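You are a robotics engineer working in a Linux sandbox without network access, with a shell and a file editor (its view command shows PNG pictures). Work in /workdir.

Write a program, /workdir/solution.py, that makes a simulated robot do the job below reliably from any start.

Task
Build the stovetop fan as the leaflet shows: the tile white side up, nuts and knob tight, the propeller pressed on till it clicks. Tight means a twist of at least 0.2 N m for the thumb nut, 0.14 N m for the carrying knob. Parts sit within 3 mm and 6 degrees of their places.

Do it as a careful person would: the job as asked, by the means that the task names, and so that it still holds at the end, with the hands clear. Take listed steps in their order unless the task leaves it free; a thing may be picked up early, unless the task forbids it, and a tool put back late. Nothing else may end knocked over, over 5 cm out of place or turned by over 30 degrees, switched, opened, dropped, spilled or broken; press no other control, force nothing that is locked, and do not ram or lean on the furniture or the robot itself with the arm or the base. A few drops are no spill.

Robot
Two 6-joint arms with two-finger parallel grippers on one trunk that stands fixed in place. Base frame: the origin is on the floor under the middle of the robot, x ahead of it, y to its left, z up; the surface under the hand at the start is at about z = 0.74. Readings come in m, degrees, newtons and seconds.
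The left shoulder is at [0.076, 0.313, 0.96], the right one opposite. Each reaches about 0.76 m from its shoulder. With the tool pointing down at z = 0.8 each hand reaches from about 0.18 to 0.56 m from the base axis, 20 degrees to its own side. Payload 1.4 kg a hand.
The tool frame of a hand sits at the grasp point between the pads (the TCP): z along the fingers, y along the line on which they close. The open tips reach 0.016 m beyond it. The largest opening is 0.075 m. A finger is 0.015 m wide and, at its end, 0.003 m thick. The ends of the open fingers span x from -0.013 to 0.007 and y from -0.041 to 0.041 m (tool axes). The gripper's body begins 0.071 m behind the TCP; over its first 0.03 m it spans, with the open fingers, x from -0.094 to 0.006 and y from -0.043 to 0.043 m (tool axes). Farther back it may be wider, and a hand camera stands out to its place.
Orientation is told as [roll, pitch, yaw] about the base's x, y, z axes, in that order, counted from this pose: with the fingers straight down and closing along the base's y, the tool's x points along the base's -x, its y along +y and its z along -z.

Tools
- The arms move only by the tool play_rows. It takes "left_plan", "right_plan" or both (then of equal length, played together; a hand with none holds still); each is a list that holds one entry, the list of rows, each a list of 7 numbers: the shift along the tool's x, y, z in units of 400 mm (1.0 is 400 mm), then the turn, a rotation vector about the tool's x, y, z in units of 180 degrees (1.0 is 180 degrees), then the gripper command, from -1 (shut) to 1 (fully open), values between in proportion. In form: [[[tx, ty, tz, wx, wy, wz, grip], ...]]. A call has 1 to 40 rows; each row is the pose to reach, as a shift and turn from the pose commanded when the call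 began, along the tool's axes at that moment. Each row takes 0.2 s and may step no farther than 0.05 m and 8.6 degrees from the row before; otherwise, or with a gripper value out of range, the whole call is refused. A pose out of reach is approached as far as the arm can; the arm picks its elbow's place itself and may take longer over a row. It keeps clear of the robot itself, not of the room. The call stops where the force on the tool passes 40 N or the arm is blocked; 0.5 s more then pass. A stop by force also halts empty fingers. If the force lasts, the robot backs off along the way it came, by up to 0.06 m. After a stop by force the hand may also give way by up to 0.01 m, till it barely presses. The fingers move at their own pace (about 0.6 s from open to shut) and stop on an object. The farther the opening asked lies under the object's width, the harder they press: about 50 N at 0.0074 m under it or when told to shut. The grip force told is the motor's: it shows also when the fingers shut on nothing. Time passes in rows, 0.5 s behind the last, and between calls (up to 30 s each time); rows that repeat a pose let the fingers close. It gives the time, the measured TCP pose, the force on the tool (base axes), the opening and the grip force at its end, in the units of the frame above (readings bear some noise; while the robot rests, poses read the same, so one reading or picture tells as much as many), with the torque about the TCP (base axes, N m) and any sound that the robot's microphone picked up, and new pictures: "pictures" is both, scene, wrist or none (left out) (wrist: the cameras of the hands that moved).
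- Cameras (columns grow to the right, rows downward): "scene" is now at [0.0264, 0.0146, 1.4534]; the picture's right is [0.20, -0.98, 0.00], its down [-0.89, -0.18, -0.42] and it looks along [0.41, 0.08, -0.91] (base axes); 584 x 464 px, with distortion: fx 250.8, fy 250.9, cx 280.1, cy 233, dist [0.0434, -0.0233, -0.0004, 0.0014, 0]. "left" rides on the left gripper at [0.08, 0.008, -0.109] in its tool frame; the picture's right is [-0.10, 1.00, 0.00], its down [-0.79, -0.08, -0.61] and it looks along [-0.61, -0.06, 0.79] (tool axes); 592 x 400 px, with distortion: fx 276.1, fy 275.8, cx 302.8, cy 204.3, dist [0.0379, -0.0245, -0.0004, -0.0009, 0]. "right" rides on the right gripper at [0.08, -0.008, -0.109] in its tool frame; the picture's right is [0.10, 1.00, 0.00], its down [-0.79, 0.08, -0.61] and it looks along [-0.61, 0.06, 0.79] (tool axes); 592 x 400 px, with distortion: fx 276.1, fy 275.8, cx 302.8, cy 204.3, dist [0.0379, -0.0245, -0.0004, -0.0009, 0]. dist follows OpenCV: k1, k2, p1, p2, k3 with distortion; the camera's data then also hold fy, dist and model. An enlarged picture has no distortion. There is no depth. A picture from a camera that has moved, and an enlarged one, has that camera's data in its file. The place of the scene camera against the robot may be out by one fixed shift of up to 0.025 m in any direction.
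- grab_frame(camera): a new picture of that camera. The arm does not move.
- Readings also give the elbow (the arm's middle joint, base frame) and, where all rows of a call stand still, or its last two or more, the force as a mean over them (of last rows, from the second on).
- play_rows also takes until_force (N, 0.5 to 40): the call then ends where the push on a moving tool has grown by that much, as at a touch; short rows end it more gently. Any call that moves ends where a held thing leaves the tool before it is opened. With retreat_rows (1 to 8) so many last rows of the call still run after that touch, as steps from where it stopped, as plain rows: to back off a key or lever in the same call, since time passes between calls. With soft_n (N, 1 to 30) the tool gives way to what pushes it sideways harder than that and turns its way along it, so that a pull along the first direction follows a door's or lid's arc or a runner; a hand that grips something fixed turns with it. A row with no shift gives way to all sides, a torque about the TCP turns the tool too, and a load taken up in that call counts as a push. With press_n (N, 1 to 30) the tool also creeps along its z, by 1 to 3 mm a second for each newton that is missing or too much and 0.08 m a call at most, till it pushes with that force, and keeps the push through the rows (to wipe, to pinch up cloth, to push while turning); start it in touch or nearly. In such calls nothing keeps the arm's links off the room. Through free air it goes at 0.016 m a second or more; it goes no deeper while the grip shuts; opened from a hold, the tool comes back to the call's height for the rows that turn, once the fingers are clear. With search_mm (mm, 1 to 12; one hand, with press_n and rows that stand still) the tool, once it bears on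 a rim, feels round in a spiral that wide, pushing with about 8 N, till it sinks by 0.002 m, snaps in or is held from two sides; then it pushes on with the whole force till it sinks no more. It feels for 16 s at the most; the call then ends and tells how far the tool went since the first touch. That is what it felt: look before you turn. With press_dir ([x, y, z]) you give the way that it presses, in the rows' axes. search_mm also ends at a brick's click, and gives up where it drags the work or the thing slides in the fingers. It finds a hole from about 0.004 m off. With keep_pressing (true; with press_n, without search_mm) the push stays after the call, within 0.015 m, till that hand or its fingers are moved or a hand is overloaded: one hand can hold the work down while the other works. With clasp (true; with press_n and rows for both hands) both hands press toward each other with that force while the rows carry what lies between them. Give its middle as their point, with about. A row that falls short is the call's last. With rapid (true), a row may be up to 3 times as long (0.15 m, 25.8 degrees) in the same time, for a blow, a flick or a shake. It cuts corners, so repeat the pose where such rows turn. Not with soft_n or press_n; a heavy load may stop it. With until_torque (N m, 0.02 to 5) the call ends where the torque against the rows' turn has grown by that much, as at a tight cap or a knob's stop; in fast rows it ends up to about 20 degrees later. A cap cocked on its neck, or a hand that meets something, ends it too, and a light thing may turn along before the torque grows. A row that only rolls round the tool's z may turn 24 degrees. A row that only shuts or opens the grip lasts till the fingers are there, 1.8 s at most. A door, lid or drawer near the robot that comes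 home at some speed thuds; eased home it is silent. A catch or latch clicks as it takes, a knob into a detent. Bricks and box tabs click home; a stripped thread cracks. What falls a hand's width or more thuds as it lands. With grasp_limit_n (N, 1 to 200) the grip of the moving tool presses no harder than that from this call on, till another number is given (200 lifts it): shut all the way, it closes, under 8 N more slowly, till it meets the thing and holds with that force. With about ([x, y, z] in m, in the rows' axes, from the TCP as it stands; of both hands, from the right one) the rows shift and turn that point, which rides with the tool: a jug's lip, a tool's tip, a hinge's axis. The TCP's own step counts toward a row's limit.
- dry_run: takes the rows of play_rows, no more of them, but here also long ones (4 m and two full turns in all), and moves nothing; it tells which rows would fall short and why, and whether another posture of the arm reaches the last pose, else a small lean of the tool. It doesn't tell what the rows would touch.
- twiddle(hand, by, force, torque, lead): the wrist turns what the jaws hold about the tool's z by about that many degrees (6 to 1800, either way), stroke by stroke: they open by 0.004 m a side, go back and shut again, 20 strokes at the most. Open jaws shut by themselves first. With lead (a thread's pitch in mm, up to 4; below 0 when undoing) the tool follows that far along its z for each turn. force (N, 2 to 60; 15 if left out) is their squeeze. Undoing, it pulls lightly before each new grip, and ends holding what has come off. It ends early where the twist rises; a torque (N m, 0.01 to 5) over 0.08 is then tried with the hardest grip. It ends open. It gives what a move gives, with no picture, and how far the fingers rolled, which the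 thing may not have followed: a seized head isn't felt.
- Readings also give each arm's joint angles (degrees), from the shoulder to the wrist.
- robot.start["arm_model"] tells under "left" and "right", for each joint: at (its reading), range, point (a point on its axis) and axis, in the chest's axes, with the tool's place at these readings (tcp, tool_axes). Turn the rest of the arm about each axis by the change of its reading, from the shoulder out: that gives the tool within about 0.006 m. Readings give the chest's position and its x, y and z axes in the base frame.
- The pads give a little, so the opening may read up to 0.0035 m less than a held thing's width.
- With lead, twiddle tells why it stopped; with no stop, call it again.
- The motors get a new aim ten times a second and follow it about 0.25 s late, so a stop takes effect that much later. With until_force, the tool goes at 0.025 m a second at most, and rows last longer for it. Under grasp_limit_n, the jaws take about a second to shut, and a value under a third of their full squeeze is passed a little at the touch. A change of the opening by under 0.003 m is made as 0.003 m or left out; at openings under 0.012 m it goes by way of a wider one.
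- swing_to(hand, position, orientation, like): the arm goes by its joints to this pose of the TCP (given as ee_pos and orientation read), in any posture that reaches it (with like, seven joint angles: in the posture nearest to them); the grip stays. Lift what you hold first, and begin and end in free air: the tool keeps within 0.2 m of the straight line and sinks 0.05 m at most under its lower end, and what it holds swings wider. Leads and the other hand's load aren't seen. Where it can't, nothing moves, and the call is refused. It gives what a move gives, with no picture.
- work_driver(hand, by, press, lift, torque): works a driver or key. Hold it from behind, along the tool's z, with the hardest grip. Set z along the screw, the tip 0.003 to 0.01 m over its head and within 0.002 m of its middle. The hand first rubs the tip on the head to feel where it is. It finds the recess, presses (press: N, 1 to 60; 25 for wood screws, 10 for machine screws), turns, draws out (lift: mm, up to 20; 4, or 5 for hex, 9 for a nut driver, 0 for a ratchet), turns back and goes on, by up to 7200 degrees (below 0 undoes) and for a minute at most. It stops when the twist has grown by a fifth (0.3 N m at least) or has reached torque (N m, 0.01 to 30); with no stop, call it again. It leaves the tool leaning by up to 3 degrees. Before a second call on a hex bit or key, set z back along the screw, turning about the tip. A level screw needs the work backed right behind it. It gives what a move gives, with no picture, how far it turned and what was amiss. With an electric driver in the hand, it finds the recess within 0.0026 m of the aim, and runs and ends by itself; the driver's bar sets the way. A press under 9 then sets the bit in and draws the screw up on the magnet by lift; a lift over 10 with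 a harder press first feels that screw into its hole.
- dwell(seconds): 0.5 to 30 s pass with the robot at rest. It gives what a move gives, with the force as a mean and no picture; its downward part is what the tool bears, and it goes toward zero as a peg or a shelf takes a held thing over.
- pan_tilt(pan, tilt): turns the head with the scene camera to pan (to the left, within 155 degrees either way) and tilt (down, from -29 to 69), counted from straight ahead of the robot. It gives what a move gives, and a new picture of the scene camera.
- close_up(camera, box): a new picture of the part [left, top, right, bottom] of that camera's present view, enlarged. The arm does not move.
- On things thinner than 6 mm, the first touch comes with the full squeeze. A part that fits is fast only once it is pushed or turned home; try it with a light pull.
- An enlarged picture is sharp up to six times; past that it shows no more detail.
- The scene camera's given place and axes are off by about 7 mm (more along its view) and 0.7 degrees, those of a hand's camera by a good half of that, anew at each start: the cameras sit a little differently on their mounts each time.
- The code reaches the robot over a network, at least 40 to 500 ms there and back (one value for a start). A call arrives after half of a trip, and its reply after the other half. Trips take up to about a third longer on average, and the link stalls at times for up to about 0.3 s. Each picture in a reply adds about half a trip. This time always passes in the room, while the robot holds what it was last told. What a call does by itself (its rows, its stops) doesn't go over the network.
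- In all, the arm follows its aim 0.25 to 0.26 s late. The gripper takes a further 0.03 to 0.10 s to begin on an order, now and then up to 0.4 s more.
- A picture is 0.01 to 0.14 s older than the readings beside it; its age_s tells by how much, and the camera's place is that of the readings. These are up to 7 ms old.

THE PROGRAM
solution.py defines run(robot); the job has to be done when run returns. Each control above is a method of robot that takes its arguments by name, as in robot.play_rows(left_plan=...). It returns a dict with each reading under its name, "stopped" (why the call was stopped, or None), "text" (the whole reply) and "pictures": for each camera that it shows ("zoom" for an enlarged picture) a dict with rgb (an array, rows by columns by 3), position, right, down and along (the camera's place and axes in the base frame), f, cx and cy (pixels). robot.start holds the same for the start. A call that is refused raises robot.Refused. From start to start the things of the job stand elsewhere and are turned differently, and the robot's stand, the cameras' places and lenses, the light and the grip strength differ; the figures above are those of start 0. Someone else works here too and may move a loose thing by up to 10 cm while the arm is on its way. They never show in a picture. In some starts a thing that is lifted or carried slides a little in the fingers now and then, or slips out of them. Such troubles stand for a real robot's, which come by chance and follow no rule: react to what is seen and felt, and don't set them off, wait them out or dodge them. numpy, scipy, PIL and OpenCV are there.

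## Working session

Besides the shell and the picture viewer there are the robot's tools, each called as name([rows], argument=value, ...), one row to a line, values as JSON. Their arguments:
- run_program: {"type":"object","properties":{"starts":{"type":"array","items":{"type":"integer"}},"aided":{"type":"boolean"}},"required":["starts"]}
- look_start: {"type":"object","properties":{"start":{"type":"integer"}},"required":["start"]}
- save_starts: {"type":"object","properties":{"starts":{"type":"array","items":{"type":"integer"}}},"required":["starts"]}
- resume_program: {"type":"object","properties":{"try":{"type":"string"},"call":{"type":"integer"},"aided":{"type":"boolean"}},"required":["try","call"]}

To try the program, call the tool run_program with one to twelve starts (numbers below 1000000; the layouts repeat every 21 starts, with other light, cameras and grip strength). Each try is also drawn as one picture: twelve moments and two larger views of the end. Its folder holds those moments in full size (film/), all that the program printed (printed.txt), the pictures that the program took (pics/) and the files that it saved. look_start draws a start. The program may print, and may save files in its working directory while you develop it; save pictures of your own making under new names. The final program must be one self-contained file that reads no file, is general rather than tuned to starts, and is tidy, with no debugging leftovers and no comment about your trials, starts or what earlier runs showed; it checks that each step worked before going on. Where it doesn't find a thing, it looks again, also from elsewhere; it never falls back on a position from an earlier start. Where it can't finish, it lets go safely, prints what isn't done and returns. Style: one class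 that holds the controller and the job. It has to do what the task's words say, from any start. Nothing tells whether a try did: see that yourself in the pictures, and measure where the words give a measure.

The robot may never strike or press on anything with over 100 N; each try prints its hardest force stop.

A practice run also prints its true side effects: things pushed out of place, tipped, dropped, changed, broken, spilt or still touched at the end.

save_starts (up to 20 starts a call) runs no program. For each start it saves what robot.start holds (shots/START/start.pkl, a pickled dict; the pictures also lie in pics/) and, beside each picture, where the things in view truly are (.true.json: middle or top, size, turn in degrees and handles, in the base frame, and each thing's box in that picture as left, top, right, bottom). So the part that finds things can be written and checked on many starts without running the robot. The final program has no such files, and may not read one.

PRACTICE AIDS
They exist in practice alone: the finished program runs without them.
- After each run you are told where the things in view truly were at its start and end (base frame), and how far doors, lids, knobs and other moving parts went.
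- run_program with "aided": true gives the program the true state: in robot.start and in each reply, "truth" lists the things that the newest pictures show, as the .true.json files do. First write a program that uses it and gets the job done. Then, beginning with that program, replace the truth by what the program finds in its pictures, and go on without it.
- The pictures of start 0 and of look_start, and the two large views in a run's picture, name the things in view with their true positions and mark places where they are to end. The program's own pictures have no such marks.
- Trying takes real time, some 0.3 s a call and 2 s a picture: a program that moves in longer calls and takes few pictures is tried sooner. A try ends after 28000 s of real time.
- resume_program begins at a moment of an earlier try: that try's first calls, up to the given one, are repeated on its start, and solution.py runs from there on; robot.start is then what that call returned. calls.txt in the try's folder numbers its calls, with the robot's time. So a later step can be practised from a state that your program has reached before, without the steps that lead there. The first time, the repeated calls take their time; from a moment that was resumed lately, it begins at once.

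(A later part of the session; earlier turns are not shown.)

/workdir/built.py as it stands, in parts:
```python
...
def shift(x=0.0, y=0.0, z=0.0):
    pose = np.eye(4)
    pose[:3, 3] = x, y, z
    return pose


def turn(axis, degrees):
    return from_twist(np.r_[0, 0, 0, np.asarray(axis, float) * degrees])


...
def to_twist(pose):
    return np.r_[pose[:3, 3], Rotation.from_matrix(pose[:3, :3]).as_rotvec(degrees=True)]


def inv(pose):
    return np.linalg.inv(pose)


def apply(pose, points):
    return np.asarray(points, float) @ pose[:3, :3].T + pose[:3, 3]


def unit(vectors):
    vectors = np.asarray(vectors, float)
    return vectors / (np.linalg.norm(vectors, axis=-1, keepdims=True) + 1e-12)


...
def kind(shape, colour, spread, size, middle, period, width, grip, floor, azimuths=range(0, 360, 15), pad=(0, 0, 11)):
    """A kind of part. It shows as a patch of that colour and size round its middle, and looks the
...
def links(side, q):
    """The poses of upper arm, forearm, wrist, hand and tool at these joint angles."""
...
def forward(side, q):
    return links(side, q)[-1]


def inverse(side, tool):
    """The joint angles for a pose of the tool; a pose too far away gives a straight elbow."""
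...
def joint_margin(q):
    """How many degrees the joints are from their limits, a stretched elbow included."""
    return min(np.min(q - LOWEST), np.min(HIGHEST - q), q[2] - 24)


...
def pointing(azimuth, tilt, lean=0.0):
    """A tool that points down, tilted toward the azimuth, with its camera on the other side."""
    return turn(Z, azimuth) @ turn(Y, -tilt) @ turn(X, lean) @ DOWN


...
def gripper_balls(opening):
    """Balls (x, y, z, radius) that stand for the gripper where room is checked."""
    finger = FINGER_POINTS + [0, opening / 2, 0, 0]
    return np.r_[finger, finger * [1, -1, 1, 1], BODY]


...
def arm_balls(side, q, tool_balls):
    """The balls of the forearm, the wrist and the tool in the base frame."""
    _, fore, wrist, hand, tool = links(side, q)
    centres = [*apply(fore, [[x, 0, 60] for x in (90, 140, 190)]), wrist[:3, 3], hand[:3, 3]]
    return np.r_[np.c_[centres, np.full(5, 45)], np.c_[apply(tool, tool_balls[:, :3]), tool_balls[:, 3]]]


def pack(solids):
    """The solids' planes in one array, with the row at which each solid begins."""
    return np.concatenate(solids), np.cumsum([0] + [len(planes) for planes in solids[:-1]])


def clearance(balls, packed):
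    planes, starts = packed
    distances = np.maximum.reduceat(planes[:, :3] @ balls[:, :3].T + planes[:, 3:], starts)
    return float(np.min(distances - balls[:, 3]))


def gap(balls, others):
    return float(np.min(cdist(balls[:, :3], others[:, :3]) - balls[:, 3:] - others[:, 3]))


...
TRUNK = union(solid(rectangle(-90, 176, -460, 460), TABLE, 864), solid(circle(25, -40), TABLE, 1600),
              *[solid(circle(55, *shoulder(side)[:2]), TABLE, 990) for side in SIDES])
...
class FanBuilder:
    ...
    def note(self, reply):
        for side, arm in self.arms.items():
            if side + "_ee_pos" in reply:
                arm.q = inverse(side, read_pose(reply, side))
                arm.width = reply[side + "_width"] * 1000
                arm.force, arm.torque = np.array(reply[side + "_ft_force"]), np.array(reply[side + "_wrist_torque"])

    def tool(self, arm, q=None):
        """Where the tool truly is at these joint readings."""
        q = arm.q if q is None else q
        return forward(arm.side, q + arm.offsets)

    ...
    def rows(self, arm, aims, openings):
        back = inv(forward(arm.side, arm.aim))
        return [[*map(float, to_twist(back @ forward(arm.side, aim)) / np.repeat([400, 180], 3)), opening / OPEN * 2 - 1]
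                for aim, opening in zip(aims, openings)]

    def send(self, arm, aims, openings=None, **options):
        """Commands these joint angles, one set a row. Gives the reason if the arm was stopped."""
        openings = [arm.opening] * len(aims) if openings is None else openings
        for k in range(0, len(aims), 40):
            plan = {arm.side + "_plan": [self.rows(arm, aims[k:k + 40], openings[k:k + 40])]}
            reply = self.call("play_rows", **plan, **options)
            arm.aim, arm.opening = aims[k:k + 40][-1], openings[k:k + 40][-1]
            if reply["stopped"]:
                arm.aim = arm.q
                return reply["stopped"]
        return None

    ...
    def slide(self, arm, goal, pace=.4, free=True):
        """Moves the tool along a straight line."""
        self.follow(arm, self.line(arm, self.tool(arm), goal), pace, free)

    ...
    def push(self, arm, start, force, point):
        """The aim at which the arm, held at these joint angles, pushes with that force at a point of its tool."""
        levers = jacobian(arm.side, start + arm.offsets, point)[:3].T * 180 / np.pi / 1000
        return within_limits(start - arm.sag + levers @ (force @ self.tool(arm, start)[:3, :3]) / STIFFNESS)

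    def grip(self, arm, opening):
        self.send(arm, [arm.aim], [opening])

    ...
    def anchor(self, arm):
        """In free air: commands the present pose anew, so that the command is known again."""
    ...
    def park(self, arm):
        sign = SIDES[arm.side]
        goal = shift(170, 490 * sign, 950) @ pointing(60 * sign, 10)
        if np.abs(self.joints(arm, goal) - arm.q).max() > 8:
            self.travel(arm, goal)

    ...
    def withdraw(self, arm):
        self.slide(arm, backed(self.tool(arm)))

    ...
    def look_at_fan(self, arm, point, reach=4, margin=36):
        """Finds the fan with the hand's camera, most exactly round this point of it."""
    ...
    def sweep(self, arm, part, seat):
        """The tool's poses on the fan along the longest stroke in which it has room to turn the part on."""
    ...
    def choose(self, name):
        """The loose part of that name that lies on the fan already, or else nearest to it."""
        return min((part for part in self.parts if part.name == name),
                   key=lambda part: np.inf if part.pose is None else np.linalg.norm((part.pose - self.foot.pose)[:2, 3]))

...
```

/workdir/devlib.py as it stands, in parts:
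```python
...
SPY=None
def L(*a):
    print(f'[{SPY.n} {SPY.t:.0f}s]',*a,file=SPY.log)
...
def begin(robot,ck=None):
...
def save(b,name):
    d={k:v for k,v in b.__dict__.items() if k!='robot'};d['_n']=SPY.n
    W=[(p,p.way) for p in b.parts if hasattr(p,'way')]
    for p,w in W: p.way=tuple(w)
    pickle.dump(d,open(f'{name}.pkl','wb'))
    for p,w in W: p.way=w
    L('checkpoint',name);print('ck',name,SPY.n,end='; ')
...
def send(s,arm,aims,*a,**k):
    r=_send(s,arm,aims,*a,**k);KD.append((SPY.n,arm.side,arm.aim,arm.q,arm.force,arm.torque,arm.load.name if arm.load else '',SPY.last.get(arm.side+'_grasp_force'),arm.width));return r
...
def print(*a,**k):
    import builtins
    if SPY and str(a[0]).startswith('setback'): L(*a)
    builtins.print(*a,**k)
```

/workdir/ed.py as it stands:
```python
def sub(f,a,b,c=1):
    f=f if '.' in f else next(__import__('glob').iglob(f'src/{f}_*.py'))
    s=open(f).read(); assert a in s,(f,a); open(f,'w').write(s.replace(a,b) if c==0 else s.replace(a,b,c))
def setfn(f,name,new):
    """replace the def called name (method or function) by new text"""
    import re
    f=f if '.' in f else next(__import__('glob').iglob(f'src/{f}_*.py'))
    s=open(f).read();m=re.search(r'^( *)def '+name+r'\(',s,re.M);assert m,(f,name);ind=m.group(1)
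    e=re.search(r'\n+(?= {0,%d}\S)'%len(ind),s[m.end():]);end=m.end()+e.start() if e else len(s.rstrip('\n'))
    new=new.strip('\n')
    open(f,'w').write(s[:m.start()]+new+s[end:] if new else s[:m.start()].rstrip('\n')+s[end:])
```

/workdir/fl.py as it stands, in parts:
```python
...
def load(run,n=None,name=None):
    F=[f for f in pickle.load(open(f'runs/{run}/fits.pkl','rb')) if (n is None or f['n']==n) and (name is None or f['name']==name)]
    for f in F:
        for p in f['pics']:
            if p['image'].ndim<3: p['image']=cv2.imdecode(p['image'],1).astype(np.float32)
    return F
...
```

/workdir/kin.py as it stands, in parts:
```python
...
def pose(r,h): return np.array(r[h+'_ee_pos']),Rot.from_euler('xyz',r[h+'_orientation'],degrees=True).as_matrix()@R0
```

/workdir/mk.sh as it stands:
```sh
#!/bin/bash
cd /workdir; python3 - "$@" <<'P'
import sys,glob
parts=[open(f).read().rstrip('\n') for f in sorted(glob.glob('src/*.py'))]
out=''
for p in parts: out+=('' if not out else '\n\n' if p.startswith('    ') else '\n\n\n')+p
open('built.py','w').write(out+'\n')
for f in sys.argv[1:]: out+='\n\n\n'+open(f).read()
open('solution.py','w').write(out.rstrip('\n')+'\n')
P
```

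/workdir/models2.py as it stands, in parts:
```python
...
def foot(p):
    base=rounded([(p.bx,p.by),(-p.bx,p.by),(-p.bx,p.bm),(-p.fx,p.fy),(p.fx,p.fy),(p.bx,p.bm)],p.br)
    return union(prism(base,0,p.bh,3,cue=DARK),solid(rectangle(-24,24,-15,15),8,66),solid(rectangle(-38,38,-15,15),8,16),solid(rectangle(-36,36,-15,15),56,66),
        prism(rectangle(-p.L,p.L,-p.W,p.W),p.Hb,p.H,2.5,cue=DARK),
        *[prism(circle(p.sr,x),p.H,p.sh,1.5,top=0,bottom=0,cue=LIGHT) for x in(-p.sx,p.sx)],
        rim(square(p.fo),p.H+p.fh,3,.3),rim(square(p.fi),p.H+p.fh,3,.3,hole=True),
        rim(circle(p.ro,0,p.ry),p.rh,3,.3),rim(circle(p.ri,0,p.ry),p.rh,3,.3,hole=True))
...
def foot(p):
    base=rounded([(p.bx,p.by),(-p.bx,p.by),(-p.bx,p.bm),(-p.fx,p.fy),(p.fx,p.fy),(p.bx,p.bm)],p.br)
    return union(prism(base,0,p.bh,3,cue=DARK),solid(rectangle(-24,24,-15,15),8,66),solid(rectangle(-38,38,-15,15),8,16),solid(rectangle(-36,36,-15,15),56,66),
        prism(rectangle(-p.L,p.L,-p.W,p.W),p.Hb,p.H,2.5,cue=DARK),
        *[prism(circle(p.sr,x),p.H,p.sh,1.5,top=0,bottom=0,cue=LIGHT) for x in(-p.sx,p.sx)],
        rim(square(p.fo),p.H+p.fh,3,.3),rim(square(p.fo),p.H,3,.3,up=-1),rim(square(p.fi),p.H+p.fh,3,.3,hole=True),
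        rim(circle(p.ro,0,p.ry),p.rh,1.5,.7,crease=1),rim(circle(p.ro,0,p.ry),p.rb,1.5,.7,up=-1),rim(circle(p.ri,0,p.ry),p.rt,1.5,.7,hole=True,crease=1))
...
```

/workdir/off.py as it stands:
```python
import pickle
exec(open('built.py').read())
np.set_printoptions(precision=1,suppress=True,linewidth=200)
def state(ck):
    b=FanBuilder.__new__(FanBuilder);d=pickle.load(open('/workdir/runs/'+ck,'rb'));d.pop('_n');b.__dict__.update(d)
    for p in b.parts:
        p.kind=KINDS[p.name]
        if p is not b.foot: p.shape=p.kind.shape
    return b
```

```bash
cd /workdir && ./lg 038 220 | head -90
```

```text
[504 754s] steady [-0.2 -1.  -2.2] [  1.72   5.24   3.11 -17.51   1.06   3.6 ]
[507 757s] HEIGHT 6.20 q 0.68 fan [307.73  70.7  744.33] -14.8
[507 757s] checkpoint held
[510 760s] hand [ 1.55 -1.19 -1.11  0.13  0.1   0.09]
[511 768s] stroke 0 T 0.08 w 26.4 g 12.9 F [-1.5 -4.  -1. ] lag [-0.39  1.31 -1.78  1.05  0.05  2.46] holder [-0.4 -0.2 -2.7]
[512 774s] stroke 1 T 0.04 w 26.9 g 17.3 F [-1.4 -4.7 -0.3] lag [-0.34  0.92 -0.96  0.34 -0.02  2.02] holder [-0.2  0.  -1.7]
[513 781s] stroke 2 T 0.11 w 26.5 g 15.9 F [-0.9 -5.  -0.8] lag [-0.35  1.38 -1.94  1.22  0.12  2.39] holder [ 0.1 -0.7 -1.9]
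[514 788s] stroke 3 T 0.07 w 26.5 g 17.1 F [-1.7 -4.9  0.2] lag [-0.3   1.55 -1.95  0.99  0.02  2.15] holder [ 0.2  0.1 -1.1]
[515 795s] stroke 4 T 0.10 w 26.9 g 16.9 F [-1.3 -4.8  0.6] lag [-0.34  1.4  -1.76  0.87  0.09  2.21] holder [ 0.8 -1.2 -0.9]
[516 802s] stroke 5 T 0.07 w 26.4 g 14.7 F [-0.8 -5.2  0.7] lag [-0.29  1.18 -1.26  0.39 -0.01  2.08] holder [ 0.6 -0.7 -1.6]
[517 808s] stroke 6 T 0.07 w 26.7 g 17.5 F [-1.6 -4.1  0.7] lag [-0.36  1.5  -2.    1.01  0.08  2.09] holder [ 0.9 -0.6 -2.3]
[518 815s] stroke 7 T 0.07 w 26.9 g 16.9 F [-0.8 -5.6 -0.6] lag [-0.34  1.31 -1.54  0.74  0.09  2.21] holder [ 0.6 -0.3 -1.4]
[522 819s] HEIGHT 5.05 q 0.66 fan [306.6   71.44 744.47] -14.9
[525 822s] hand [ 0.43 -1.36 -2.35  0.32 -0.16  0.09]
[526 830s] stroke 8 T 0.05 w 26.4 g 14.5 F [-1.4 -4.1 -0.4] lag [-0.36  1.23 -1.73  0.94  0.05  2.22] holder [ 0.3 -0.4 -1.2]
[527 836s] stroke 9 T 0.03 w 26.9 g 17.1 F [-2.9 -4.1  0.1] lag [-0.28  1.32 -1.74  0.85  0.2   2.4 ] holder [ 0.5  0.  -0.5]
[528 843s] stroke 10 T 0.07 w 26.4 g 15.1 F [-0.8 -3.7  0.4] lag [-0.46  1.48 -1.69  1.    0.15  2.11] holder [ 0.2 -1.2  0.1]
[529 850s] stroke 11 T 0.08 w 26.4 g 15.9 F [-0.8 -5.4  0.6] lag [-0.38  0.99 -1.08  0.4   0.02  2.01] holder [ 0.5  0.2 -0.9]
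[530 857s] stroke 12 T 0.06 w 26.7 g 16.6 F [-1.7 -4.2 -0.7] lag [-0.3   1.35 -1.73  0.82  0.06  2.38] holder [ 0.3  0.  -0.6]
[531 864s] stroke 13 T 0.10 w 26.2 g 15.8 F [-1.4 -5.3 -0.3] lag [-0.38  1.25 -1.53  0.67 -0.04  2.11] holder [ 0.3 -0.3 -1. ]
[532 871s] stroke 14 T 0.07 w 26.5 g 16.9 F [-2.1 -4.9 -0.8] lag [-0.33  1.32 -1.79  0.91  0.06  2.36] holder [ 0.5 -0.7 -0.7]
[533 877s] stroke 15 T 0.06 w 26.7 g 16.6 F [-0.9 -4.2  0.6] lag [-0.34  1.46 -1.88  0.8  -0.02  2.35] holder [-0.6 -0.3 -1.7]
[537 880s] HEIGHT 3.91 q 0.64 fan [305.12  72.58 744.88] -14.6
[540 883s] hand [-0.48 -1.5  -2.72  0.25 -0.27  0.25]
[541 891s] stroke 16 T 0.08 w 26.2 g 17.0 F [-1.5 -4.   0.7] lag [-0.3   1.28 -1.61  0.94  0.35  2.42] holder [ 0.1 -0.6 -1. ]
[542 898s] stroke 17 T 0.07 w 26.5 g 16.6 F [-1.2 -3.9  0.3] lag [-0.41  1.18 -1.38  0.83  0.19  2.21] holder [ 0.1 -0.1 -1.4]
[543 904s] stroke 18 T 0.04 w 26.5 g 16.5 F [-1.7 -5.4  0.3] lag [-0.37  1.47 -1.85  1.28  0.35  2.13] holder [ 1.4 -0.4 -0.6]
[544 911s] stroke 19 T 0.11 w 26.2 g 9.9 F [-2.1 -5.3 -0.3] lag [-0.46  1.27 -1.75  1.24  0.21  2.26] holder [ 0.2  0.  -0.8]
[545 918s] stroke 20 T 0.06 w 26.5 g 17.0 F [-2.8 -4.5  0.5] lag [-0.37  1.45 -1.94  1.25  0.22  2.34] holder [ 0.4 -0.1 -0.3]
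[546 925s] stroke 21 T 0.07 w 26.4 g 16.1 F [-2.4 -5.6 -0.3] lag [-0.35  1.19 -1.58  0.94  0.26  2.27] holder [ 0.8 -0.3  0.1]
[547 931s] stroke 22 T 0.07 w 26.4 g 10.5 F [-2.3 -5.6  0.1] lag [-0.47  1.16 -1.47  0.94  0.19  2.16] holder [ 0.2  0.  -0.4]
[548 938s] stroke 23 T 0.07 w 26.5 g 16.7 F [-2.4 -5.7  0.5] lag [-0.35  1.01 -1.33  0.81  0.17  2.08] holder [ 0.3 -0.4  0.2]
[552 941s] HEIGHT 3.08 q 0.65 fan [304.35  72.45 744.67] -15.4
[555 944s] hand [ 0.04  0.69 -2.88  0.21 -0.16 -0.41]
[556 952s] stroke 24 T 0.06 w 26.2 g 15.4 F [-2.3 -3.9  0.1] lag [-0.39  1.24 -1.42  0.8   0.24  2.55] holder [ 0.2 -0.3 -1.2]
[557 958s] stroke 25 T 0.12 w 26.4 g 16.3 F [-2.4 -4.6 -0.5] lag [-0.43  1.12 -1.31  0.72  0.43  2.41] holder [ 0.1 -0.2  0.3]
[558 965s] stroke 26 T 0.06 w 26.5 g 16.9 F [-2.5 -5.6 -0.5] lag [-0.48  0.89 -0.97  0.43  0.03  1.98] holder [ 0.8 -0.3 -0.3]
[559 972s] stroke 27 T 0.04 w 26.4 g 9.4 F [-2.  -5.  -0.9] lag [-0.45  1.11 -1.38  0.82  0.13  2.09] holder [ 0.7  0.5 -1.2]
[560 979s] stroke 28 T 0.05 w 26.5 g 16.9 F [-1.7 -5.2 -0.1] lag [-0.45  1.08 -1.3   0.7   0.19  2.1 ] holder [ 0.9  0.9 -0.2]
[561 986s] stroke 29 T 0.07 w 26.5 g 16.1 F [-2.3 -5.1 -0.4] lag [-0.49  1.08 -1.2   0.6   0.19  2.06] holder [-0.2 -0.6 -0.5]
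[562 992s] stroke 30 T 0.06 w 26.4 g 10.5 F [-0.9 -5.3 -0.1] lag [-0.45  0.86 -0.88  0.28  0.24  2.01] holder [-0.6  0.9 -1.1]
[563 999s] stroke 31 T 0.05 w 26.5 g 16.7 F [-2.8 -5.2  0. ] lag [-0.4   0.9  -1.    0.43  0.18  2.06] holder [ 0.1 -0.1 -0.5]
[567 1002s] HEIGHT 2.07 q 0.68 fan [304.09  72.65 744.33] -15.6
[570 1005s] hand [ 0.15 -0.07 -2.71  0.14  0.05 -0.16]
[571 1013s] stroke 32 T 0.07 w 26.5 g 16.3 F [-2.6 -3.6  0.1] lag [-0.37  1.47 -1.88  0.96  0.09  2.42] holder [ 0.2 -0.9  0.3]
[572 1020s] stroke 33 T 0.05 w 26.4 g 10.9 F [-0.6 -3.4 -0.5] lag [-0.39  0.89 -1.01  0.31  0.08  1.81] holder [-0.2  0.8 -0.4]
[573 1027s] stroke 34 T 0.06 w 26.5 g 16.3 F [-1.3 -4.8 -0.2] lag [-0.4   1.08 -1.36  0.55  0.03  2.01] holder [ 1.   1.1 -1.3]
[574 1034s] stroke 35 T 0.05 w 26.4 g 16.2 F [-1.3 -6.4 -0.1] lag [-0.29  1.26 -1.75  0.87  0.33  1.99] holder [0.8 0.3 0.4]
[575 1041s] stroke 36 T 0.10 w 26.4 g 16.4 F [-1.9 -5.6  0. ] lag [-0.41  1.12 -1.28  0.62  0.28  2.17] holder [ 1.  -0.6 -0.6]
[576 1048s] stroke 37 T 0.08 w 26.5 g 16.3 F [-2.4 -3.9 -0.1] lag [-0.39  1.17 -1.33  0.75  0.38  1.58] holder [-0.9  0.8 -0.2]
[577 1054s] stroke 38 T 0.05 w 26.2 g 16.7 F [-2.8 -4.9  0.7] lag [-0.5   0.82 -0.85  0.28  0.31  1.9 ] holder [ 0.2 -0.4 -0.7]
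[578 1061s] stroke 39 T 0.09 w 26.5 g 17.0 F [-1.1 -4.9  0.3] lag [-0.35  0.94 -0.99  0.22  0.25  2.15] holder [ 0.1 -0.7  0.3]
[582 1064s] HEIGHT 0.93 q 0.56 fan [303.27  72.72 744.25] -15.8
[585 1067s] hand [-0.48 -1.43 -3.04  0.39 -0.38 -0.11]
[586 1075s] stroke 40 T 0.05 w 26.5 g 16.9 F [-1.6 -3.8 -0.2] lag [-0.43  1.34 -1.47  0.82  0.2   2.26] holder [ 0.1 -0.4 -0.6]
[587 1082s] stroke 41 T 0.08 w 26.4 g 10.6 F [-1.8 -3.3 -0.5] lag [-0.38  1.13 -1.55  0.75  0.26  2.53] holder [-0.1 -0.8 -0.9]
[588 1088s] stroke 42 T 0.05 w 26.5 g 16.5 F [-1.4 -4.6 -0.8] lag [-0.45  0.8  -0.82  0.43  0.15  1.95] holder [-0.9  0.1  1.2]
[589 1095s] stroke 43 T 0.12 w 26.4 g 16.1 F [-1.9 -5.   0.1] lag [-0.49  1.18 -1.39  0.75  0.21  2.61] holder [-0.2 -0.8  0.2]
[590 1102s] stroke 44 T 0.21 w 26.9 g 18.6 F [-2.5 -4.6  0.3] lag [-0.58  1.2  -1.28  0.67  0.35  3.41] holder [0.4 0.3 0. ]
[591 1108s] stroke 45 T 0.26 w 26.4 g 16.1 F [-1.2 -4.1 -0.3] lag [-0.41  0.75 -0.56  1.02 -0.04  3.17] holder [-0.2  0.5 -1. ]
[592 1115s] stroke 46 T 0.20 w 26.2 g 14.6 F [-1.  -4.2  0.2] lag [-0.28  1.53 -1.99  1.61 -0.11  3.2 ] holder [-0.6  0.4 -0.1]
[596 1118s] Traceback (most recent call last):
<run_path>.Setback: the fan does not show
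```

View /workdir/runs/038_start1/film.png

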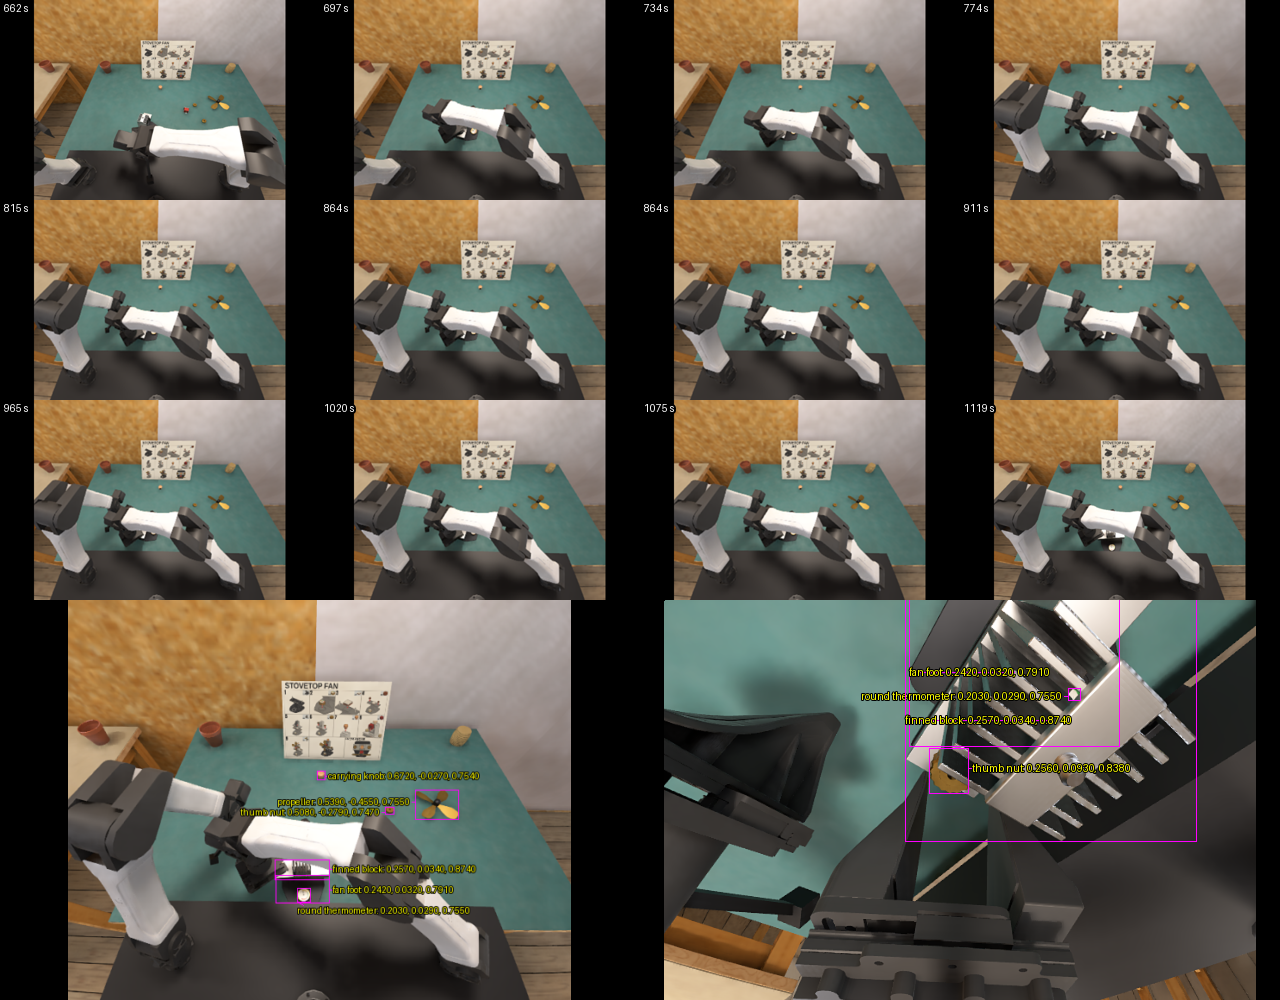

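```bash
cd /workdir && head -14 runs/038_start1/log.txt | cut -c1-220; python3 - <<'E'
exec(open('off.py').read())
np.set_printoptions(precision=2)
K=pickle.load(open('runs/038_start1/kd.pkl','rb'))
for k in K[:7]: print(k[0],k[1],'aim',k[2],'q',k[3],'F',k[4],'T',k[5],'\n    aim tcp',forward(k[1],k[2])[:3,3],'tcp',forward(k[1],k[3])[:3,3])
E
grep -n "" runs/038_start1/calls.txt | sed -n '495,506p' | cut -c1-250
```

```text
[497 745s]     mv l  d [ 76.7  33.9  15.4 -69.8 -39.9 -21.7] err [ 0.74  0.66 -0.26  0.14  0.53 -0.02] mm [-2.1 -2.8 -3.7] F [-1.   0.1 -0.4] sag [-0.4  0.1  0.7 -0.3  0.  -0.1]
[499 745s]   fit fan q=0.34 at [307.74  75.5  743.04] yaw -20.4 tilt 3.2 d [ 0.69  4.14 -1.49  0.47  1.98 -5.53]
[499 745s]   fit fan q=0.69 at [301.94  67.92 738.73] yaw -14.8 tilt 0.7 d [-2.99 -4.65 -5.74  0.09 -0.66  0.14]
[500 748s]     mv l  d [  1.4   5.3   2.3 -11.6  -0.1   3. ] err [-1.28 -5.18 -2.25 11.42  0.13 -3.02] mm [-0.9 10.7 21.1] F [-1.   0.7  0.3] sag [-0.8 -1.1  0.1  2.6  0.  -0.8]
[502 748s]   fit fan q=0.68 at [301.22  67.16 738.25] yaw -14.9 tilt 0.6 d [-0.51 -0.92 -0.47 -0.02  0.07 -0.08]
[503 752s]     mv l  d [  1.4   7.2   2.4 -13.5  -0.1   3.1] err [-1.41 -7.23 -2.38 17.29  0.01 -3.29] mm [-12.9  15.   25.6] F [-0.8  0.1 -0.4] sag [-0.8 -1.1  0.1  2.6  0.  -0.8]
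[504 754s] steady [-0.2 -1.  -2.2] [  1.72   5.24   3.11 -17.51   1.06   3.6 ]
[505 757s]     mv r  d [-0.1  1.2  3.1 -4.9 -1.3  2.3] err [-0.04 -0.36  0.2  -0.21  0.14 -0.05] mm [0.9 0.2 1.9] F [ 0.3 -0.2 -0.7] sag [ 0.1  0.1  0.4 -0.1 -0.1  0. ]
[507 757s]   fit fan q=0.65 at [307.73  70.7  744.33] yaw -14.8 tilt 1.3 d [ 1.89 -0.48 -0.09  0.01  0.03  0.09]
[507 757s]   fit nut q=0.68 at [250.52  83.81 841.99] yaw -14.8 tilt 1.4 d [-0.1  -0.24  0.2   0.04 -0.01 -0.  ]
[507 757s] HEIGHT 6.20 q 0.68 fan [307.73  70.7  744.33] -14.8
[507 757s] checkpoint held
[508 760s]     mv r  d [-0.2  1.3  2.8 -3.8 -0.1 -0.3] err [-0.23 -0.23  0.12 -0.05  0.08 -0.15] mm [ 1.9 -0.8  1.2] F [ 0.4 -1.5 -1.3] sag [ 0.1  0.1  0.4 -0.1 -0.1  0. ]
[510 760s]   fit fan q=0.67 at [307.16  71.05 744.57] yaw -14.9 tilt 1.5 d [-0.65  0.2   0.22  0.16  0.05 -0.03]
496 left aim [-60.18 -10.88 118.96  59.69  91.29  -2.17] q [-60.93 -10.7  119.25  59.78  90.97  -3.07] F [0.6 0.3 0.3] T [ 0.01 -0.01 -0.01] 
    aim tcp [169.47 501.88 956.17] tcp [166.2 501.7 954.2]
497 left aim [ 16.45  23.19 133.9   -9.69  51.18 -24.71] q [ 16.46  23.83 134.36  -9.86  51.57 -24.8 ] F [-1.   0.1 -0.4] T [0.02 0.01 0.  ] 
    aim tcp [376.77 112.74 797.61] tcp [373.  114.8 791.7]
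500 left aim [ 18.24  28.88 136.04 -21.2   51.48 -21.54] q [ 16.61  23.85 134.44 -10.05  51.65 -24.65] F [-1.   0.7  0.3] T [ 0.06  0.01 -0.01] 
    aim tcp [376.25 100.04 773.34] tcp [372.6 114.1 791.5]
503 left aim [ 18.83  32.17 136.63 -26.08  51.51 -20.68] q [ 16.64  23.79 134.35  -6.21  51.56 -24.81] F [-0.8  0.1 -0.4] T [0.03 0.03 0.01] 
    aim tcp [374.82  96.11 759.73] tcp [360.  117.5 787.4]
504 left aim [ 17.42  27.15 135.69  -5.53  56.73 -25.03] q [ 15.71  21.91 132.58  11.99  55.67 -28.62] F [-0.2 -1.  -2.2] T [ 0.01 -0.01  0.02] 
    aim tcp [342.08 132.17 757.17] tcp [321.2 147.2 783.6]
505 right aim [ 69.62  42.19  68.45  64.46  89.72 -49.29] q [ 69.66  42.02  68.95  64.23  89.77 -49.33] F [ 0.3 -0.2 -0.7] T [ 0.02 -0.04  0.02] 
    aim tcp [243.6  100.83 883.36] tcp [243.1  99.8 882.5]
508 right aim [ 69.41  43.19  71.48  60.53  89.66 -49.59] q [ 69.25  43.06  71.95  60.4   89.69 -49.74] F [ 0.4 -1.5 -1.3] T [ 0.   -0.02  0.04] 
    aim tcp [245.23 100.53 862.73] tcp [245.9  98.5 861.7]
495:495 736.7 s play_rows
496:496 738.9 s play_rows
497:497 744.8 s play_rows
498:498 745.1 s close_up
499:499 745.5 s close_up
500:500 747.8 s play_rows
501:501 748.1 s close_up
502:502 748.5 s close_up
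503:503 751.9 s play_rows
504:504 754.5 s play_rows
505:505 756.7 s play_rows
506:506 757.0 s close_up
```

```bash
cd /workdir && cp dev_b.py dev_nut.py && cat > dev_c.py <<'E'
@guarded
def run(robot):
    b=begin(robot,'037_start1/nut1.pkl');b.note(robot.start)
    r=b.rear;f=b.front
    r.aim=np.array([ 16.45,23.19,133.9,-9.69,51.18,-24.71]);r.opening=0
    goal=np.array([ 18.24,28.88,136.04,-21.2,51.48,-21.54])
    aims=list(np.linspace(r.aim,goal,5)[1:])
    d=SPY.dry_run(left_plan=[b.rows(r,aims,[0]*4)]);L(d['text']);L({k:v for k,v in d.items() if k!='text'})
    b.send(r,aims);L(SPY.last['text']);L(SPY.last.keys())
E
./mk.sh devlib.py dev_c.py
```

```text
(no output)
```

resume_program(try="038_start1", call=499)

```text
start 1: the program ran to its end; ended at 747 s after 2 calls; force stops 0; side effects: none; picture: runs/039_start1/film.png
truly, at the start (base frame, m): fan foot middle [0.314, -0.025, 0.791], turned -60.0 degrees; round thermometer middle [0.57, -0.135, 0.747], turned -151.0 degrees; thermo tile middle [0.479, 0.093, 0.745], turned -38.0 degrees; finned block middle [0.587, 0.217, 0.79], turned -105.0 degrees; fan motor middle [0.453, -0.207, 0.755], turned -101.0 degrees; insulating spacer middle [0.545, 0.029, 0.745], turned 3.0 degrees; insulating spacer middle [0.477, 0.157, 0.745], turned 69.0 degrees; thumb nut middle [0.508, -0.279, 0.747], turned -176.0 degrees; thumb nut middle [0.381, -0.318, 0.747], turned 40.0 degrees; carrying knob middle [0.672, -0.027, 0.754], turned -23.0 degrees; propeller middle [0.539, -0.455, 0.755], turned 47.0 degrees
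truly, at the end (base frame, m): fan foot middle [0.31, 0.059, 0.791], turned -14.0 degrees; round thermometer middle [0.301, 0.021, 0.755], turned -111.0 degrees; finned block middle [0.313, 0.073, 0.874], turned -15.0 degrees; fan motor middle [0.453, -0.207, 0.755], turned -101.0 degrees; thumb nut middle [0.508, -0.279, 0.747], turned -176.0 degrees; thumb nut middle [0.256, 0.091, 0.844], turned 164.0 degrees; carrying knob middle [0.672, -0.027, 0.754], turned -23.0 degrees; propeller middle [0.539, -0.455, 0.755], turned 47.0 degrees
```

```bash
cd /workdir && cat runs/039_start1/log.txt | cut -c1-900
```

```text
[496 0s] left hand would fall short: row 2, 3, 4 (row 2: the arm would meet the other arm; short by 0.008 m and 1.0 degrees; no clear posture reaches the last pose from here; it does with the tool turned by [-7.0, 7.0, -11.0] degrees about the base axes)
[496 0s] {'stopped': None, 'left hand would fall short': 'row 2, 3, 4 (row 2: the arm would meet the other arm; short by 0.008 m and 1.0 degrees; no clear posture reaches the last pose from here; it does with the tool turned by [-7.0, 7.0, -11.0] degrees about the base axes)', 'pictures': {}}
[497 747s] time: 747.1
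left_ee_pos: [0.3779, 0.1127, 0.7935]
left_orientation: [-20.3, -45.6, -44.4]
left_ft_force: [0.5, 1.0, 1.0]
left_wrist_torque: [0.09, 0.02, 0.01]
left_width: 0.0
left_grasp_force: 44.5
left_joint angles: [16.6, 23.9, 0.0, 134.4, -11.5, 51.6, -24.6]
left_elbow: [0.182, 0.2642, 1.2009]
left hand out of reach, approached as far as the arm can: row 2 (row 2: the arm would meet the other arm; short by 0.009 m and 1.0 degrees)
right_ee_pos: [0.2447, 0.0947, 0.9041]
right_orientation: [-3.5, -1.6, 121.4]
right_ft_force: [-0.5, -1.7, -1.0]
right_wrist_torque: [0.0, -0.03, 0.0]
right_width: 0.0371
right_grasp_force: 0.0
right_joint angles: [69.8, 41.1, 0.0, 65.8, 69.3, 90.9, -51.5]
right_elbow: [0.1271, -0.1181, 1.1592]
left joints allow a turn about the tool's z of: [0.0, -140.0]
chest position: [0.0, -0.0, 0.96]
chest axes: [[1.0, 0.0, 0.0], [0.0, 1.0, 0.0], [0.0, 0.0, 1.0]]
head pan, tilt: [0.1, 55.0]
[497 747s] dict_keys(['stopped', 'text', 'time', 'left_ee_pos', 'left_orientation', 'left_ft_force', 'left_wrist_torque', 'left_width', 'left_grasp_force', 'left_joint angles', 'left_elbow', 'left hand out of reach, approached as far as the arm can', 'right_ee_pos', 'right_orientation', 'right_ft_force', 'right_wrist_torque', 'right_width', 'right_grasp_force', 'right_joint angles', 'right_elbow', "left joints allow a turn about the tool's z of", 'chest position', 'chest axes', 'head pan, tilt', 'pictures'])
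```

```bash
cd /workdir && python3 - <<'E'
exec(open('off.py').read())
ql=np.array([16.9,24.6,134.5,-12.5,51.3,-24]);qr=np.array([69.8,41.1,65.8,69.3,90.9,-51.5])
A=arm_balls('left',ql,gripper_balls(0));B=arm_balls('right',qr,gripper_balls(37))
D=cdist(A[:,:3],B[:,:3])-A[:,3:]-B[:,3]
for k in np.argsort(D.ravel())[:6]:
    i,j=np.unravel_index(k,D.shape);print(round(D[i,j]),A[i],apply(inv(forward('left',ql)),A[i,:3]),B[j],apply(inv(forward('right',qr)),B[j,:3]))
print([l[:3,3] for l in links('left',ql)]);print([l[:3,3] for l in links('right',qr)])
E
```

```text
35 [ 302.8  226.2 1043.9   45. ] [ -87.3  -68.1 -266. ] [ 217.4  125.5 1020.1   54. ] [ -44.    0. -115.]
41 [ 285.7  231.4 1090.7   45. ] [-109.6  -91.6 -304.1] [ 215.7  123.  1065.    46. ] [ -44.    0. -160.]
41 [ 268.6  236.6 1137.4   45. ] [-132.  -115.1 -342.2] [ 213.8  118.  1145.1   45. ] [ -43.1   -0.7 -240.3]
41 [ 285.7  231.4 1090.7   45. ] [-109.6  -91.6 -304.1] [ 215.5  122.6 1071.3   45. ] [ -44.     0.  -166.3]
42 [321.5 220.5 992.6  45. ] [ -62.8  -42.3 -224.1] [238.9 165.4 988.1  12. ] [-66. -37. -80.]
44 [321.5 220.5 992.6  45. ] [ -62.8  -42.3 -224.1] [227.5 184.2 988.7  12. ] [-88. -37. -80.]
[array([ 79.1, 294.2, 960. ]), array([ 184.3,  262.2, 1200. ]), array([321.5, 220.5, 992.6]), array([360.5, 208.7, 930.8]), array([376.5, 109.8, 791. ])]
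[array([  66.9, -281.2,  960. ]), array([ 126.8, -118.4, 1158.9]), array([ 213.8,  118. , 1145.1]), array([ 215.5,  122.6, 1071.3]), array([244.6,  94.5, 904.1])]
```

```bash
cd /workdir
cat > t.py <<'E'
from ed import *
sub('k','''            if reply["stopped"]:
                arm.aim = arm.q
                return reply["stopped"]
''','''            if any("out of reach" in name for name in reply):
                self.anchor(arm)
                return "out of reach"
            if reply["stopped"]:
                arm.aim = arm.q
                return reply["stopped"]
''')
E
python3 t.py; cat > dev_c.py <<'E'
import re
def probe(b,r,f,count,out):
    rng=np.random.default_rng(len(out));B=arm_balls(f.side,f.q,gripper_balls(f.width));n=0
    while n<count:
        tgt=B[rng.integers(len(B)),:3] if rng.random()<.6 else B[rng.integers(5),:3]
        ori=pointing(rng.uniform(-130,0),rng.uniform(0,70))@turn(Z,rng.uniform(-40,40))
        d=unit(rng.normal(0,1,3)*[1,.6,.6]+[0,1.2,0])
        off=rng.normal(0,50,3)+[-20,0,-rng.uniform(0,200)]
        P=[shift(*tgt+d*s)@ori@shift(*-off) for s in np.arange(300,-1,-4)]
        Q=[inverse(r.side,p) for p in P]
        G=np.array([gap(arm_balls(r.side,q,gripper_balls(r.width)),B) for q in Q])
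        if G[0]<90 or G.min()>0: continue
        k=np.argmax(G<90);Q=Q[k:k+36]
        if min(joint_margin(q) for q in Q)<4 or min(clearance(arm_balls(r.side,q,gripper_balls(75)),pack(TRUNK['solids'])) for q in Q)<50: continue
        pre=list(np.linspace(r.aim,Q[0],5)[1:-1])
        try: t=SPY.dry_run(left_plan=[b.rows(r,pre+Q,[r.opening]*(len(Q)+3))])['text']
        except Exception as e: L(e);n+=1;continue
        n+=1;m=re.search(r'short: row (\d+)',t)
        if m and int(m[1])>4 and 'other arm' in t: out.append((Q[int(m[1])-4],f.q.copy(),r.width,f.width))
        else: L(t[:150])
@guarded
def run(robot):
    b=begin(robot,'038_start1/held.pkl');b.note(robot.start);SPY.n=589
    r=b.rear;f=b.front
    K=pickle.load(open('/workdir/runs/038_start1/kd.pkl','rb'));f.aim=[k for k in K if k[0]==589][0][2];f.opening=24.2
    r.sag=np.zeros(6);b.anchor(r);b.withdraw(r);b.park(r)
    out=[];probe(b,r,f,90,out);pickle.dump(out,open('probe.pkl','wb'))
    n=b.choose('nut');seat=shift(-60,0,90.6);sw=b.sweep(f,n,seat@shift(z=2))
    b.grip(f,35);b.slide(f,b.foot.pose@shift(z=20)@sw[-1]);b.look_at_fan(f,seat[:3,3],15)
    b.slide(f,b.foot.pose@sw[-1],.4,False);b.look_at_fan(f,seat[:3,3]);save(b,'end')
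    b.grip(f,0);q0=f.q.copy()
    for F in (0,5,10,15,20,25,30,15,0):
        res=b.send(f,list(np.linspace(f.aim,b.push(f,q0,-F*Z,n.kind.pad),6)[1:]))
        L('press',F,res,'F',f.force,'T',f.torque,'dq',f.q-q0,'lag',f.aim-f.q,'moved',(forward(f.side,f.q)-forward(f.side,q0))[:3,3])
        b.look_at_fan(f,seat[:3,3]);L('   hand',to_twist(inv(b.foot.pose@sw[-1])@b.tool(f)),'fan',b.foot.pose[:3,3])
E
./mk.sh devlib.py dev_c.py
```

```text
(no output)
```

resume_program(try="038_start1", call=589)

```text
start 1: the program ran to its end; ended at 1230 s after 130 calls; force stops 0; side effects: fan nut1 is still touched; picture: runs/040_start1/film.png
truly, at the start (base frame, m): fan foot middle [0.314, -0.025, 0.791], turned -60.0 degrees; round thermometer middle [0.57, -0.135, 0.747], turned -151.0 degrees; thermo tile middle [0.479, 0.093, 0.745], turned -38.0 degrees; finned block middle [0.587, 0.217, 0.79], turned -105.0 degrees; fan motor middle [0.453, -0.207, 0.755], turned -101.0 degrees; insulating spacer middle [0.545, 0.029, 0.745], turned 3.0 degrees; insulating spacer middle [0.477, 0.157, 0.745], turned 69.0 degrees; thumb nut middle [0.508, -0.279, 0.747], turned -176.0 degrees; thumb nut middle [0.381, -0.318, 0.747], turned 40.0 degrees; carrying knob middle [0.672, -0.027, 0.754], turned -23.0 degrees; propeller middle [0.539, -0.455, 0.755], turned 47.0 degrees
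truly, at the end (base frame, m): fan foot middle [0.305, 0.061, 0.791], turned -16.0 degrees; round thermometer middle [0.295, 0.023, 0.755], turned -112.0 degrees; finned block middle [0.309, 0.075, 0.874], turned -16.0 degrees; thumb nut middle [0.508, -0.279, 0.747], turned -176.0 degrees; thumb nut middle [0.253, 0.095, 0.838], turned 167.0 degrees; carrying knob middle [0.672, -0.027, 0.754], turned -23.0 degrees; propeller middle [0.539, -0.455, 0.755], turned 47.0 degrees
ck end 689;
```

```bash
cd /workdir && ./lg 040 230 | grep -v "would fall\|all rows" | tail -50; grep -c "would fall" runs/040_start1/log.txt
```

```text
[607 1104s] every row is in reach
[610 1104s] every row is in reach
[617 1104s] every row is in reach
[620 1104s] every row is in reach
[625 1104s] every row is in reach
[630 1104s] every row is in reach
[634 1104s] every row is in reach
[650 1104s] every row is in reach
[662 1104s] every row is in reach
[663 1104s] every row is in reach
[666 1104s] every row is in reach
[669 1104s] every row is in reach
[672 1104s] every row is in reach
[677 1104s] every row is in reach
[679 1104s] every row is in reach
[689 1201s] checkpoint end
[691 1205s] press 0 None F [ 0.8  0.7 -0.5] T [-0.24  0.21 -0.02] dq [-0.07  0.06 -0.1   0.12 -0.07 -0.07] lag [-0.   -0.11 -0.34  0.01  0.13  0.05] moved [ 0.3 -0.2 -0. ]
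[693 1205s]    hand [ 2.82  0.31 -0.46 -0.42  0.09 -0.54] fan [303.59  73.79 744.72]
[694 1208s] press 5 None F [ 0.3 -0.9  2.9] T [-0.29  0.26 -0.02] dq [-0.05  0.06  0.14 -0.13 -0.21 -0.05] lag [-0.02  1.34  0.23 -0.34 -0.68  0.03] moved [-0.3 -0.2 -1.2]
[696 1208s]    hand [ 2.81  0.28 -0.45 -0.43  0.09 -0.5 ] fan [302.62  73.77 743.57]
[697 1211s] press 10 None F [ 0.3 -0.4  7.7] T [-0.24  0.22 -0.05] dq [ 0.05  0.22  0.06 -0.12 -0.41  0.06] lag [-0.12  2.65  1.11 -0.95 -1.42 -0.07] moved [-1.6  0.4 -2.1]
[699 1211s]    hand [ 2.82  0.29 -0.4  -0.45  0.09 -0.48] fan [301.34  74.72 742.74]
[700 1214s] press 15 None F [ 0.7  1.2 12.9] T [-0.24  0.23 -0.04] dq [-0.02  0.3   0.16 -0.23 -0.49 -0.01] lag [-0.05  4.03  1.83 -1.44 -2.29  0.01] moved [-1.3  0.1 -3.2]
[702 1214s]    hand [ 2.83  0.35 -0.43 -0.46  0.06 -0.49] fan [301.06  74.49 741.49]
[703 1216s] press 20 None F [-1.5 -1.3 16.4] T [-0.21  0.2  -0.02] dq [-0.03  0.4   0.25 -0.34 -0.55 -0.02] lag [-0.05  5.4   2.54 -1.94 -3.17  0.02] moved [-1.5  0.  -4.3]
[705 1216s]    hand [ 2.84  0.31 -0.42 -0.46  0.06 -0.44] fan [300.58  74.27 740.65]
[707 1220s] press 25 out of reach F [0.1 1.2 3.1] T [ 0.06 -0.01  0.  ] dq [-0.04  0.18 -0.13  0.11 -0.28 -0.03] lag [ 0.07  0.23  0.37 -0.44 -0.27  0.07] moved [-0.5  0.1 -0.9]
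[709 1220s]    hand [ 2.81  0.32 -0.38 -0.5   0.06 -0.48] fan [302.65  74.23 744.23]
[711 1224s] press 30 out of reach F [-0.8  0.4  2.3] T [ 0.06 -0.09 -0.01] dq [-0.07  0.16 -0.18  0.18 -0.28 -0.06] lag [ 0.06  0.26  0.31 -0.42 -0.27  0.06] moved [-0.3 -0.  -0.5]
[713 1224s]    hand [ 2.8   0.3  -0.41 -0.5   0.05 -0.45] fan [302.75  74.13 744.2 ]
[714 1226s] press 15 None F [ 0.5 -0.3 12.8] T [-0.02 -0.02 -0.02] dq [ 0.08  0.3   0.15 -0.21 -0.49 -0.01] lag [-0.15  4.04  1.83 -1.46 -2.29  0.01] moved [-2.   0.4 -3.1]
[716 1226s]    hand [ 2.79  0.28 -0.4  -0.48  0.04 -0.38] fan [300.62  74.54 741.62]
[717 1229s] press 0 None F [-1.2 -0.5 -0.3] T [-0.01 -0.03 -0.01] dq [-0.18  0.08 -0.11  0.17 -0.14 -0.08] lag [ 0.11 -0.14 -0.33 -0.04  0.19  0.06] moved [ 0.8 -0.7 -0.2]
[719 1229s]    hand [ 2.8   0.31 -0.4  -0.48  0.04 -0.43] fan [304.26  73.21 744.69]
10
```

```bash
cd /workdir && grep "would fall" runs/040_start1/log.txt | cut -c1-200 | head -10; python3 - <<'E'
exec(open('off.py').read())
out=pickle.load(open('runs/040_start1/probe.pkl','rb'));print(len(out))
def cls(B):
    c=np.array(['fing']*len(B),dtype=object);c[B[:,3]==12]='rail';c[B[:,3]>40]='motor';c[(B[:,3]>15)&(B[:,3]<30)]='cam';c[:3]='fore';c[3:5]='wrist';return c
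R={}
for ql,qr,wl,wr in out:
    A=arm_balls('left',ql,gripper_balls(wl));B=arm_balls('right',qr,gripper_balls(wr))
    D=cdist(A[:,:3],B[:,:3])-A[:,3:]-B[:,3];i,j=np.unravel_index(D.argmin(),D.shape)
    R.setdefault(tuple(sorted((cls(A)[i],cls(B)[j]))),[]).append(round(D[i,j]))
for k,v in sorted(R.items()): print(k,sorted(v))
E
```

```text
[599 1104s] left hand would fall short: row 3, 4, 5, 6, 7, 8, 9, 10, 11, 12, 13, 14, 15, 16, 17, 18, 19, 20, 21, 22, 23, 24, 25, 26, 27, 28, 29, 30, 31, 32, 33, 3
[606 1104s] left hand would fall short: row 4, 5, 6, 7, 8, 9, 10, 11, 12, 13, 14, 15, 16, 17, 18, 19, 20, 21, 22, 23, 24, 25, 26, 27, 28, 29, 30, 31, 32, 33, 34, 
[613 1104s] left hand would fall short: row 3, 4, 5, 6, 7, 8, 9, 10, 11, 12, 13, 14, 15, 16, 17, 18, 19, 20, 21, 22, 23, 24, 25, 26, 27, 28, 29, 30, 31, 32, 33, 3
[622 1104s] left hand would fall short: row 4, 5, 6, 7, 8, 9, 10, 11, 12, 13, 14, 15, 16, 17, 18, 19, 20, 21, 22, 23, 24, 25, 26, 27, 28, 29, 30, 31, 32, 33, 34, 
[637 1104s] left hand would fall short: row 3, 4, 5, 6, 7, 8, 9, 10, 11, 12, 13, 14, 15, 16, 17, 18, 19, 20, 21, 22, 23, 24, 25, 26, 27, 28, 29, 30, 31, 32, 33, 3
[642 1104s] left hand would fall short: row 4, 5, 6, 7, 8, 9, 10, 11, 12, 13, 14, 15, 16, 17 (row 4: the arm would meet the other arm; short by 0.047 m and 8.0 de
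[645 1104s] left hand would fall short: row 4, 5, 6, 7, 8, 9, 10, 11, 12, 13, 14, 15, 16, 17, 18, 19, 20, 21, 22, 23, 24, 25, 26, 27, 28, 29, 30, 31, 32, 33, 34, 
[664 1104s] left hand would fall short: row 4, 5, 6, 7, 8, 9, 10, 11, 12, 13, 14, 15, 16, 17, 18, 19, 20, 21, 22, 23, 24, 25, 26, 27, 28, 29, 30, 31, 32, 33, 34, 
[665 1104s] left hand would fall short: row 4, 5 (row 4: the arm would meet the other arm; short by 0.01 m and 2.0 degrees; another posture of the arm reaches the
[667 1104s] left hand would fall short: row 4, 5, 6, 7, 8, 9, 10, 11, 12, 13, 14, 15, 16, 17, 18, 19, 20, 21, 22, 23, 24, 25, 26, 27, 28, 29, 30, 31, 32, 33, 34, 
65
('cam', 'fing') [-13, 3]
('cam', 'motor') [-35, 8, 17, 18, 24, 28, 29]
('cam', 'wrist') [-13, 6, 12]
('fing', 'fore') [-12]
('fing', 'motor') [51]
('fing', 'wrist') [-2, 0, 1, 5]
('fore', 'motor') [29, 43]
('fore', 'wrist') [11, 20, 25, 28, 31, 34, 42, 46, 50, 53]
('motor', 'rail') [-11, -4, 6, 6, 8, 14, 21, 34]
('motor', 'wrist') [-4, 11, 23, 29, 31, 34, 42, 43, 45, 48, 53]
('rail', 'rail') [-16, 9, 11]
('rail', 'wrist') [-8, -3, 3, 4, 9, 19, 21, 43]
('wrist', 'wrist') [-2, 1, 5, 22, 26]
```

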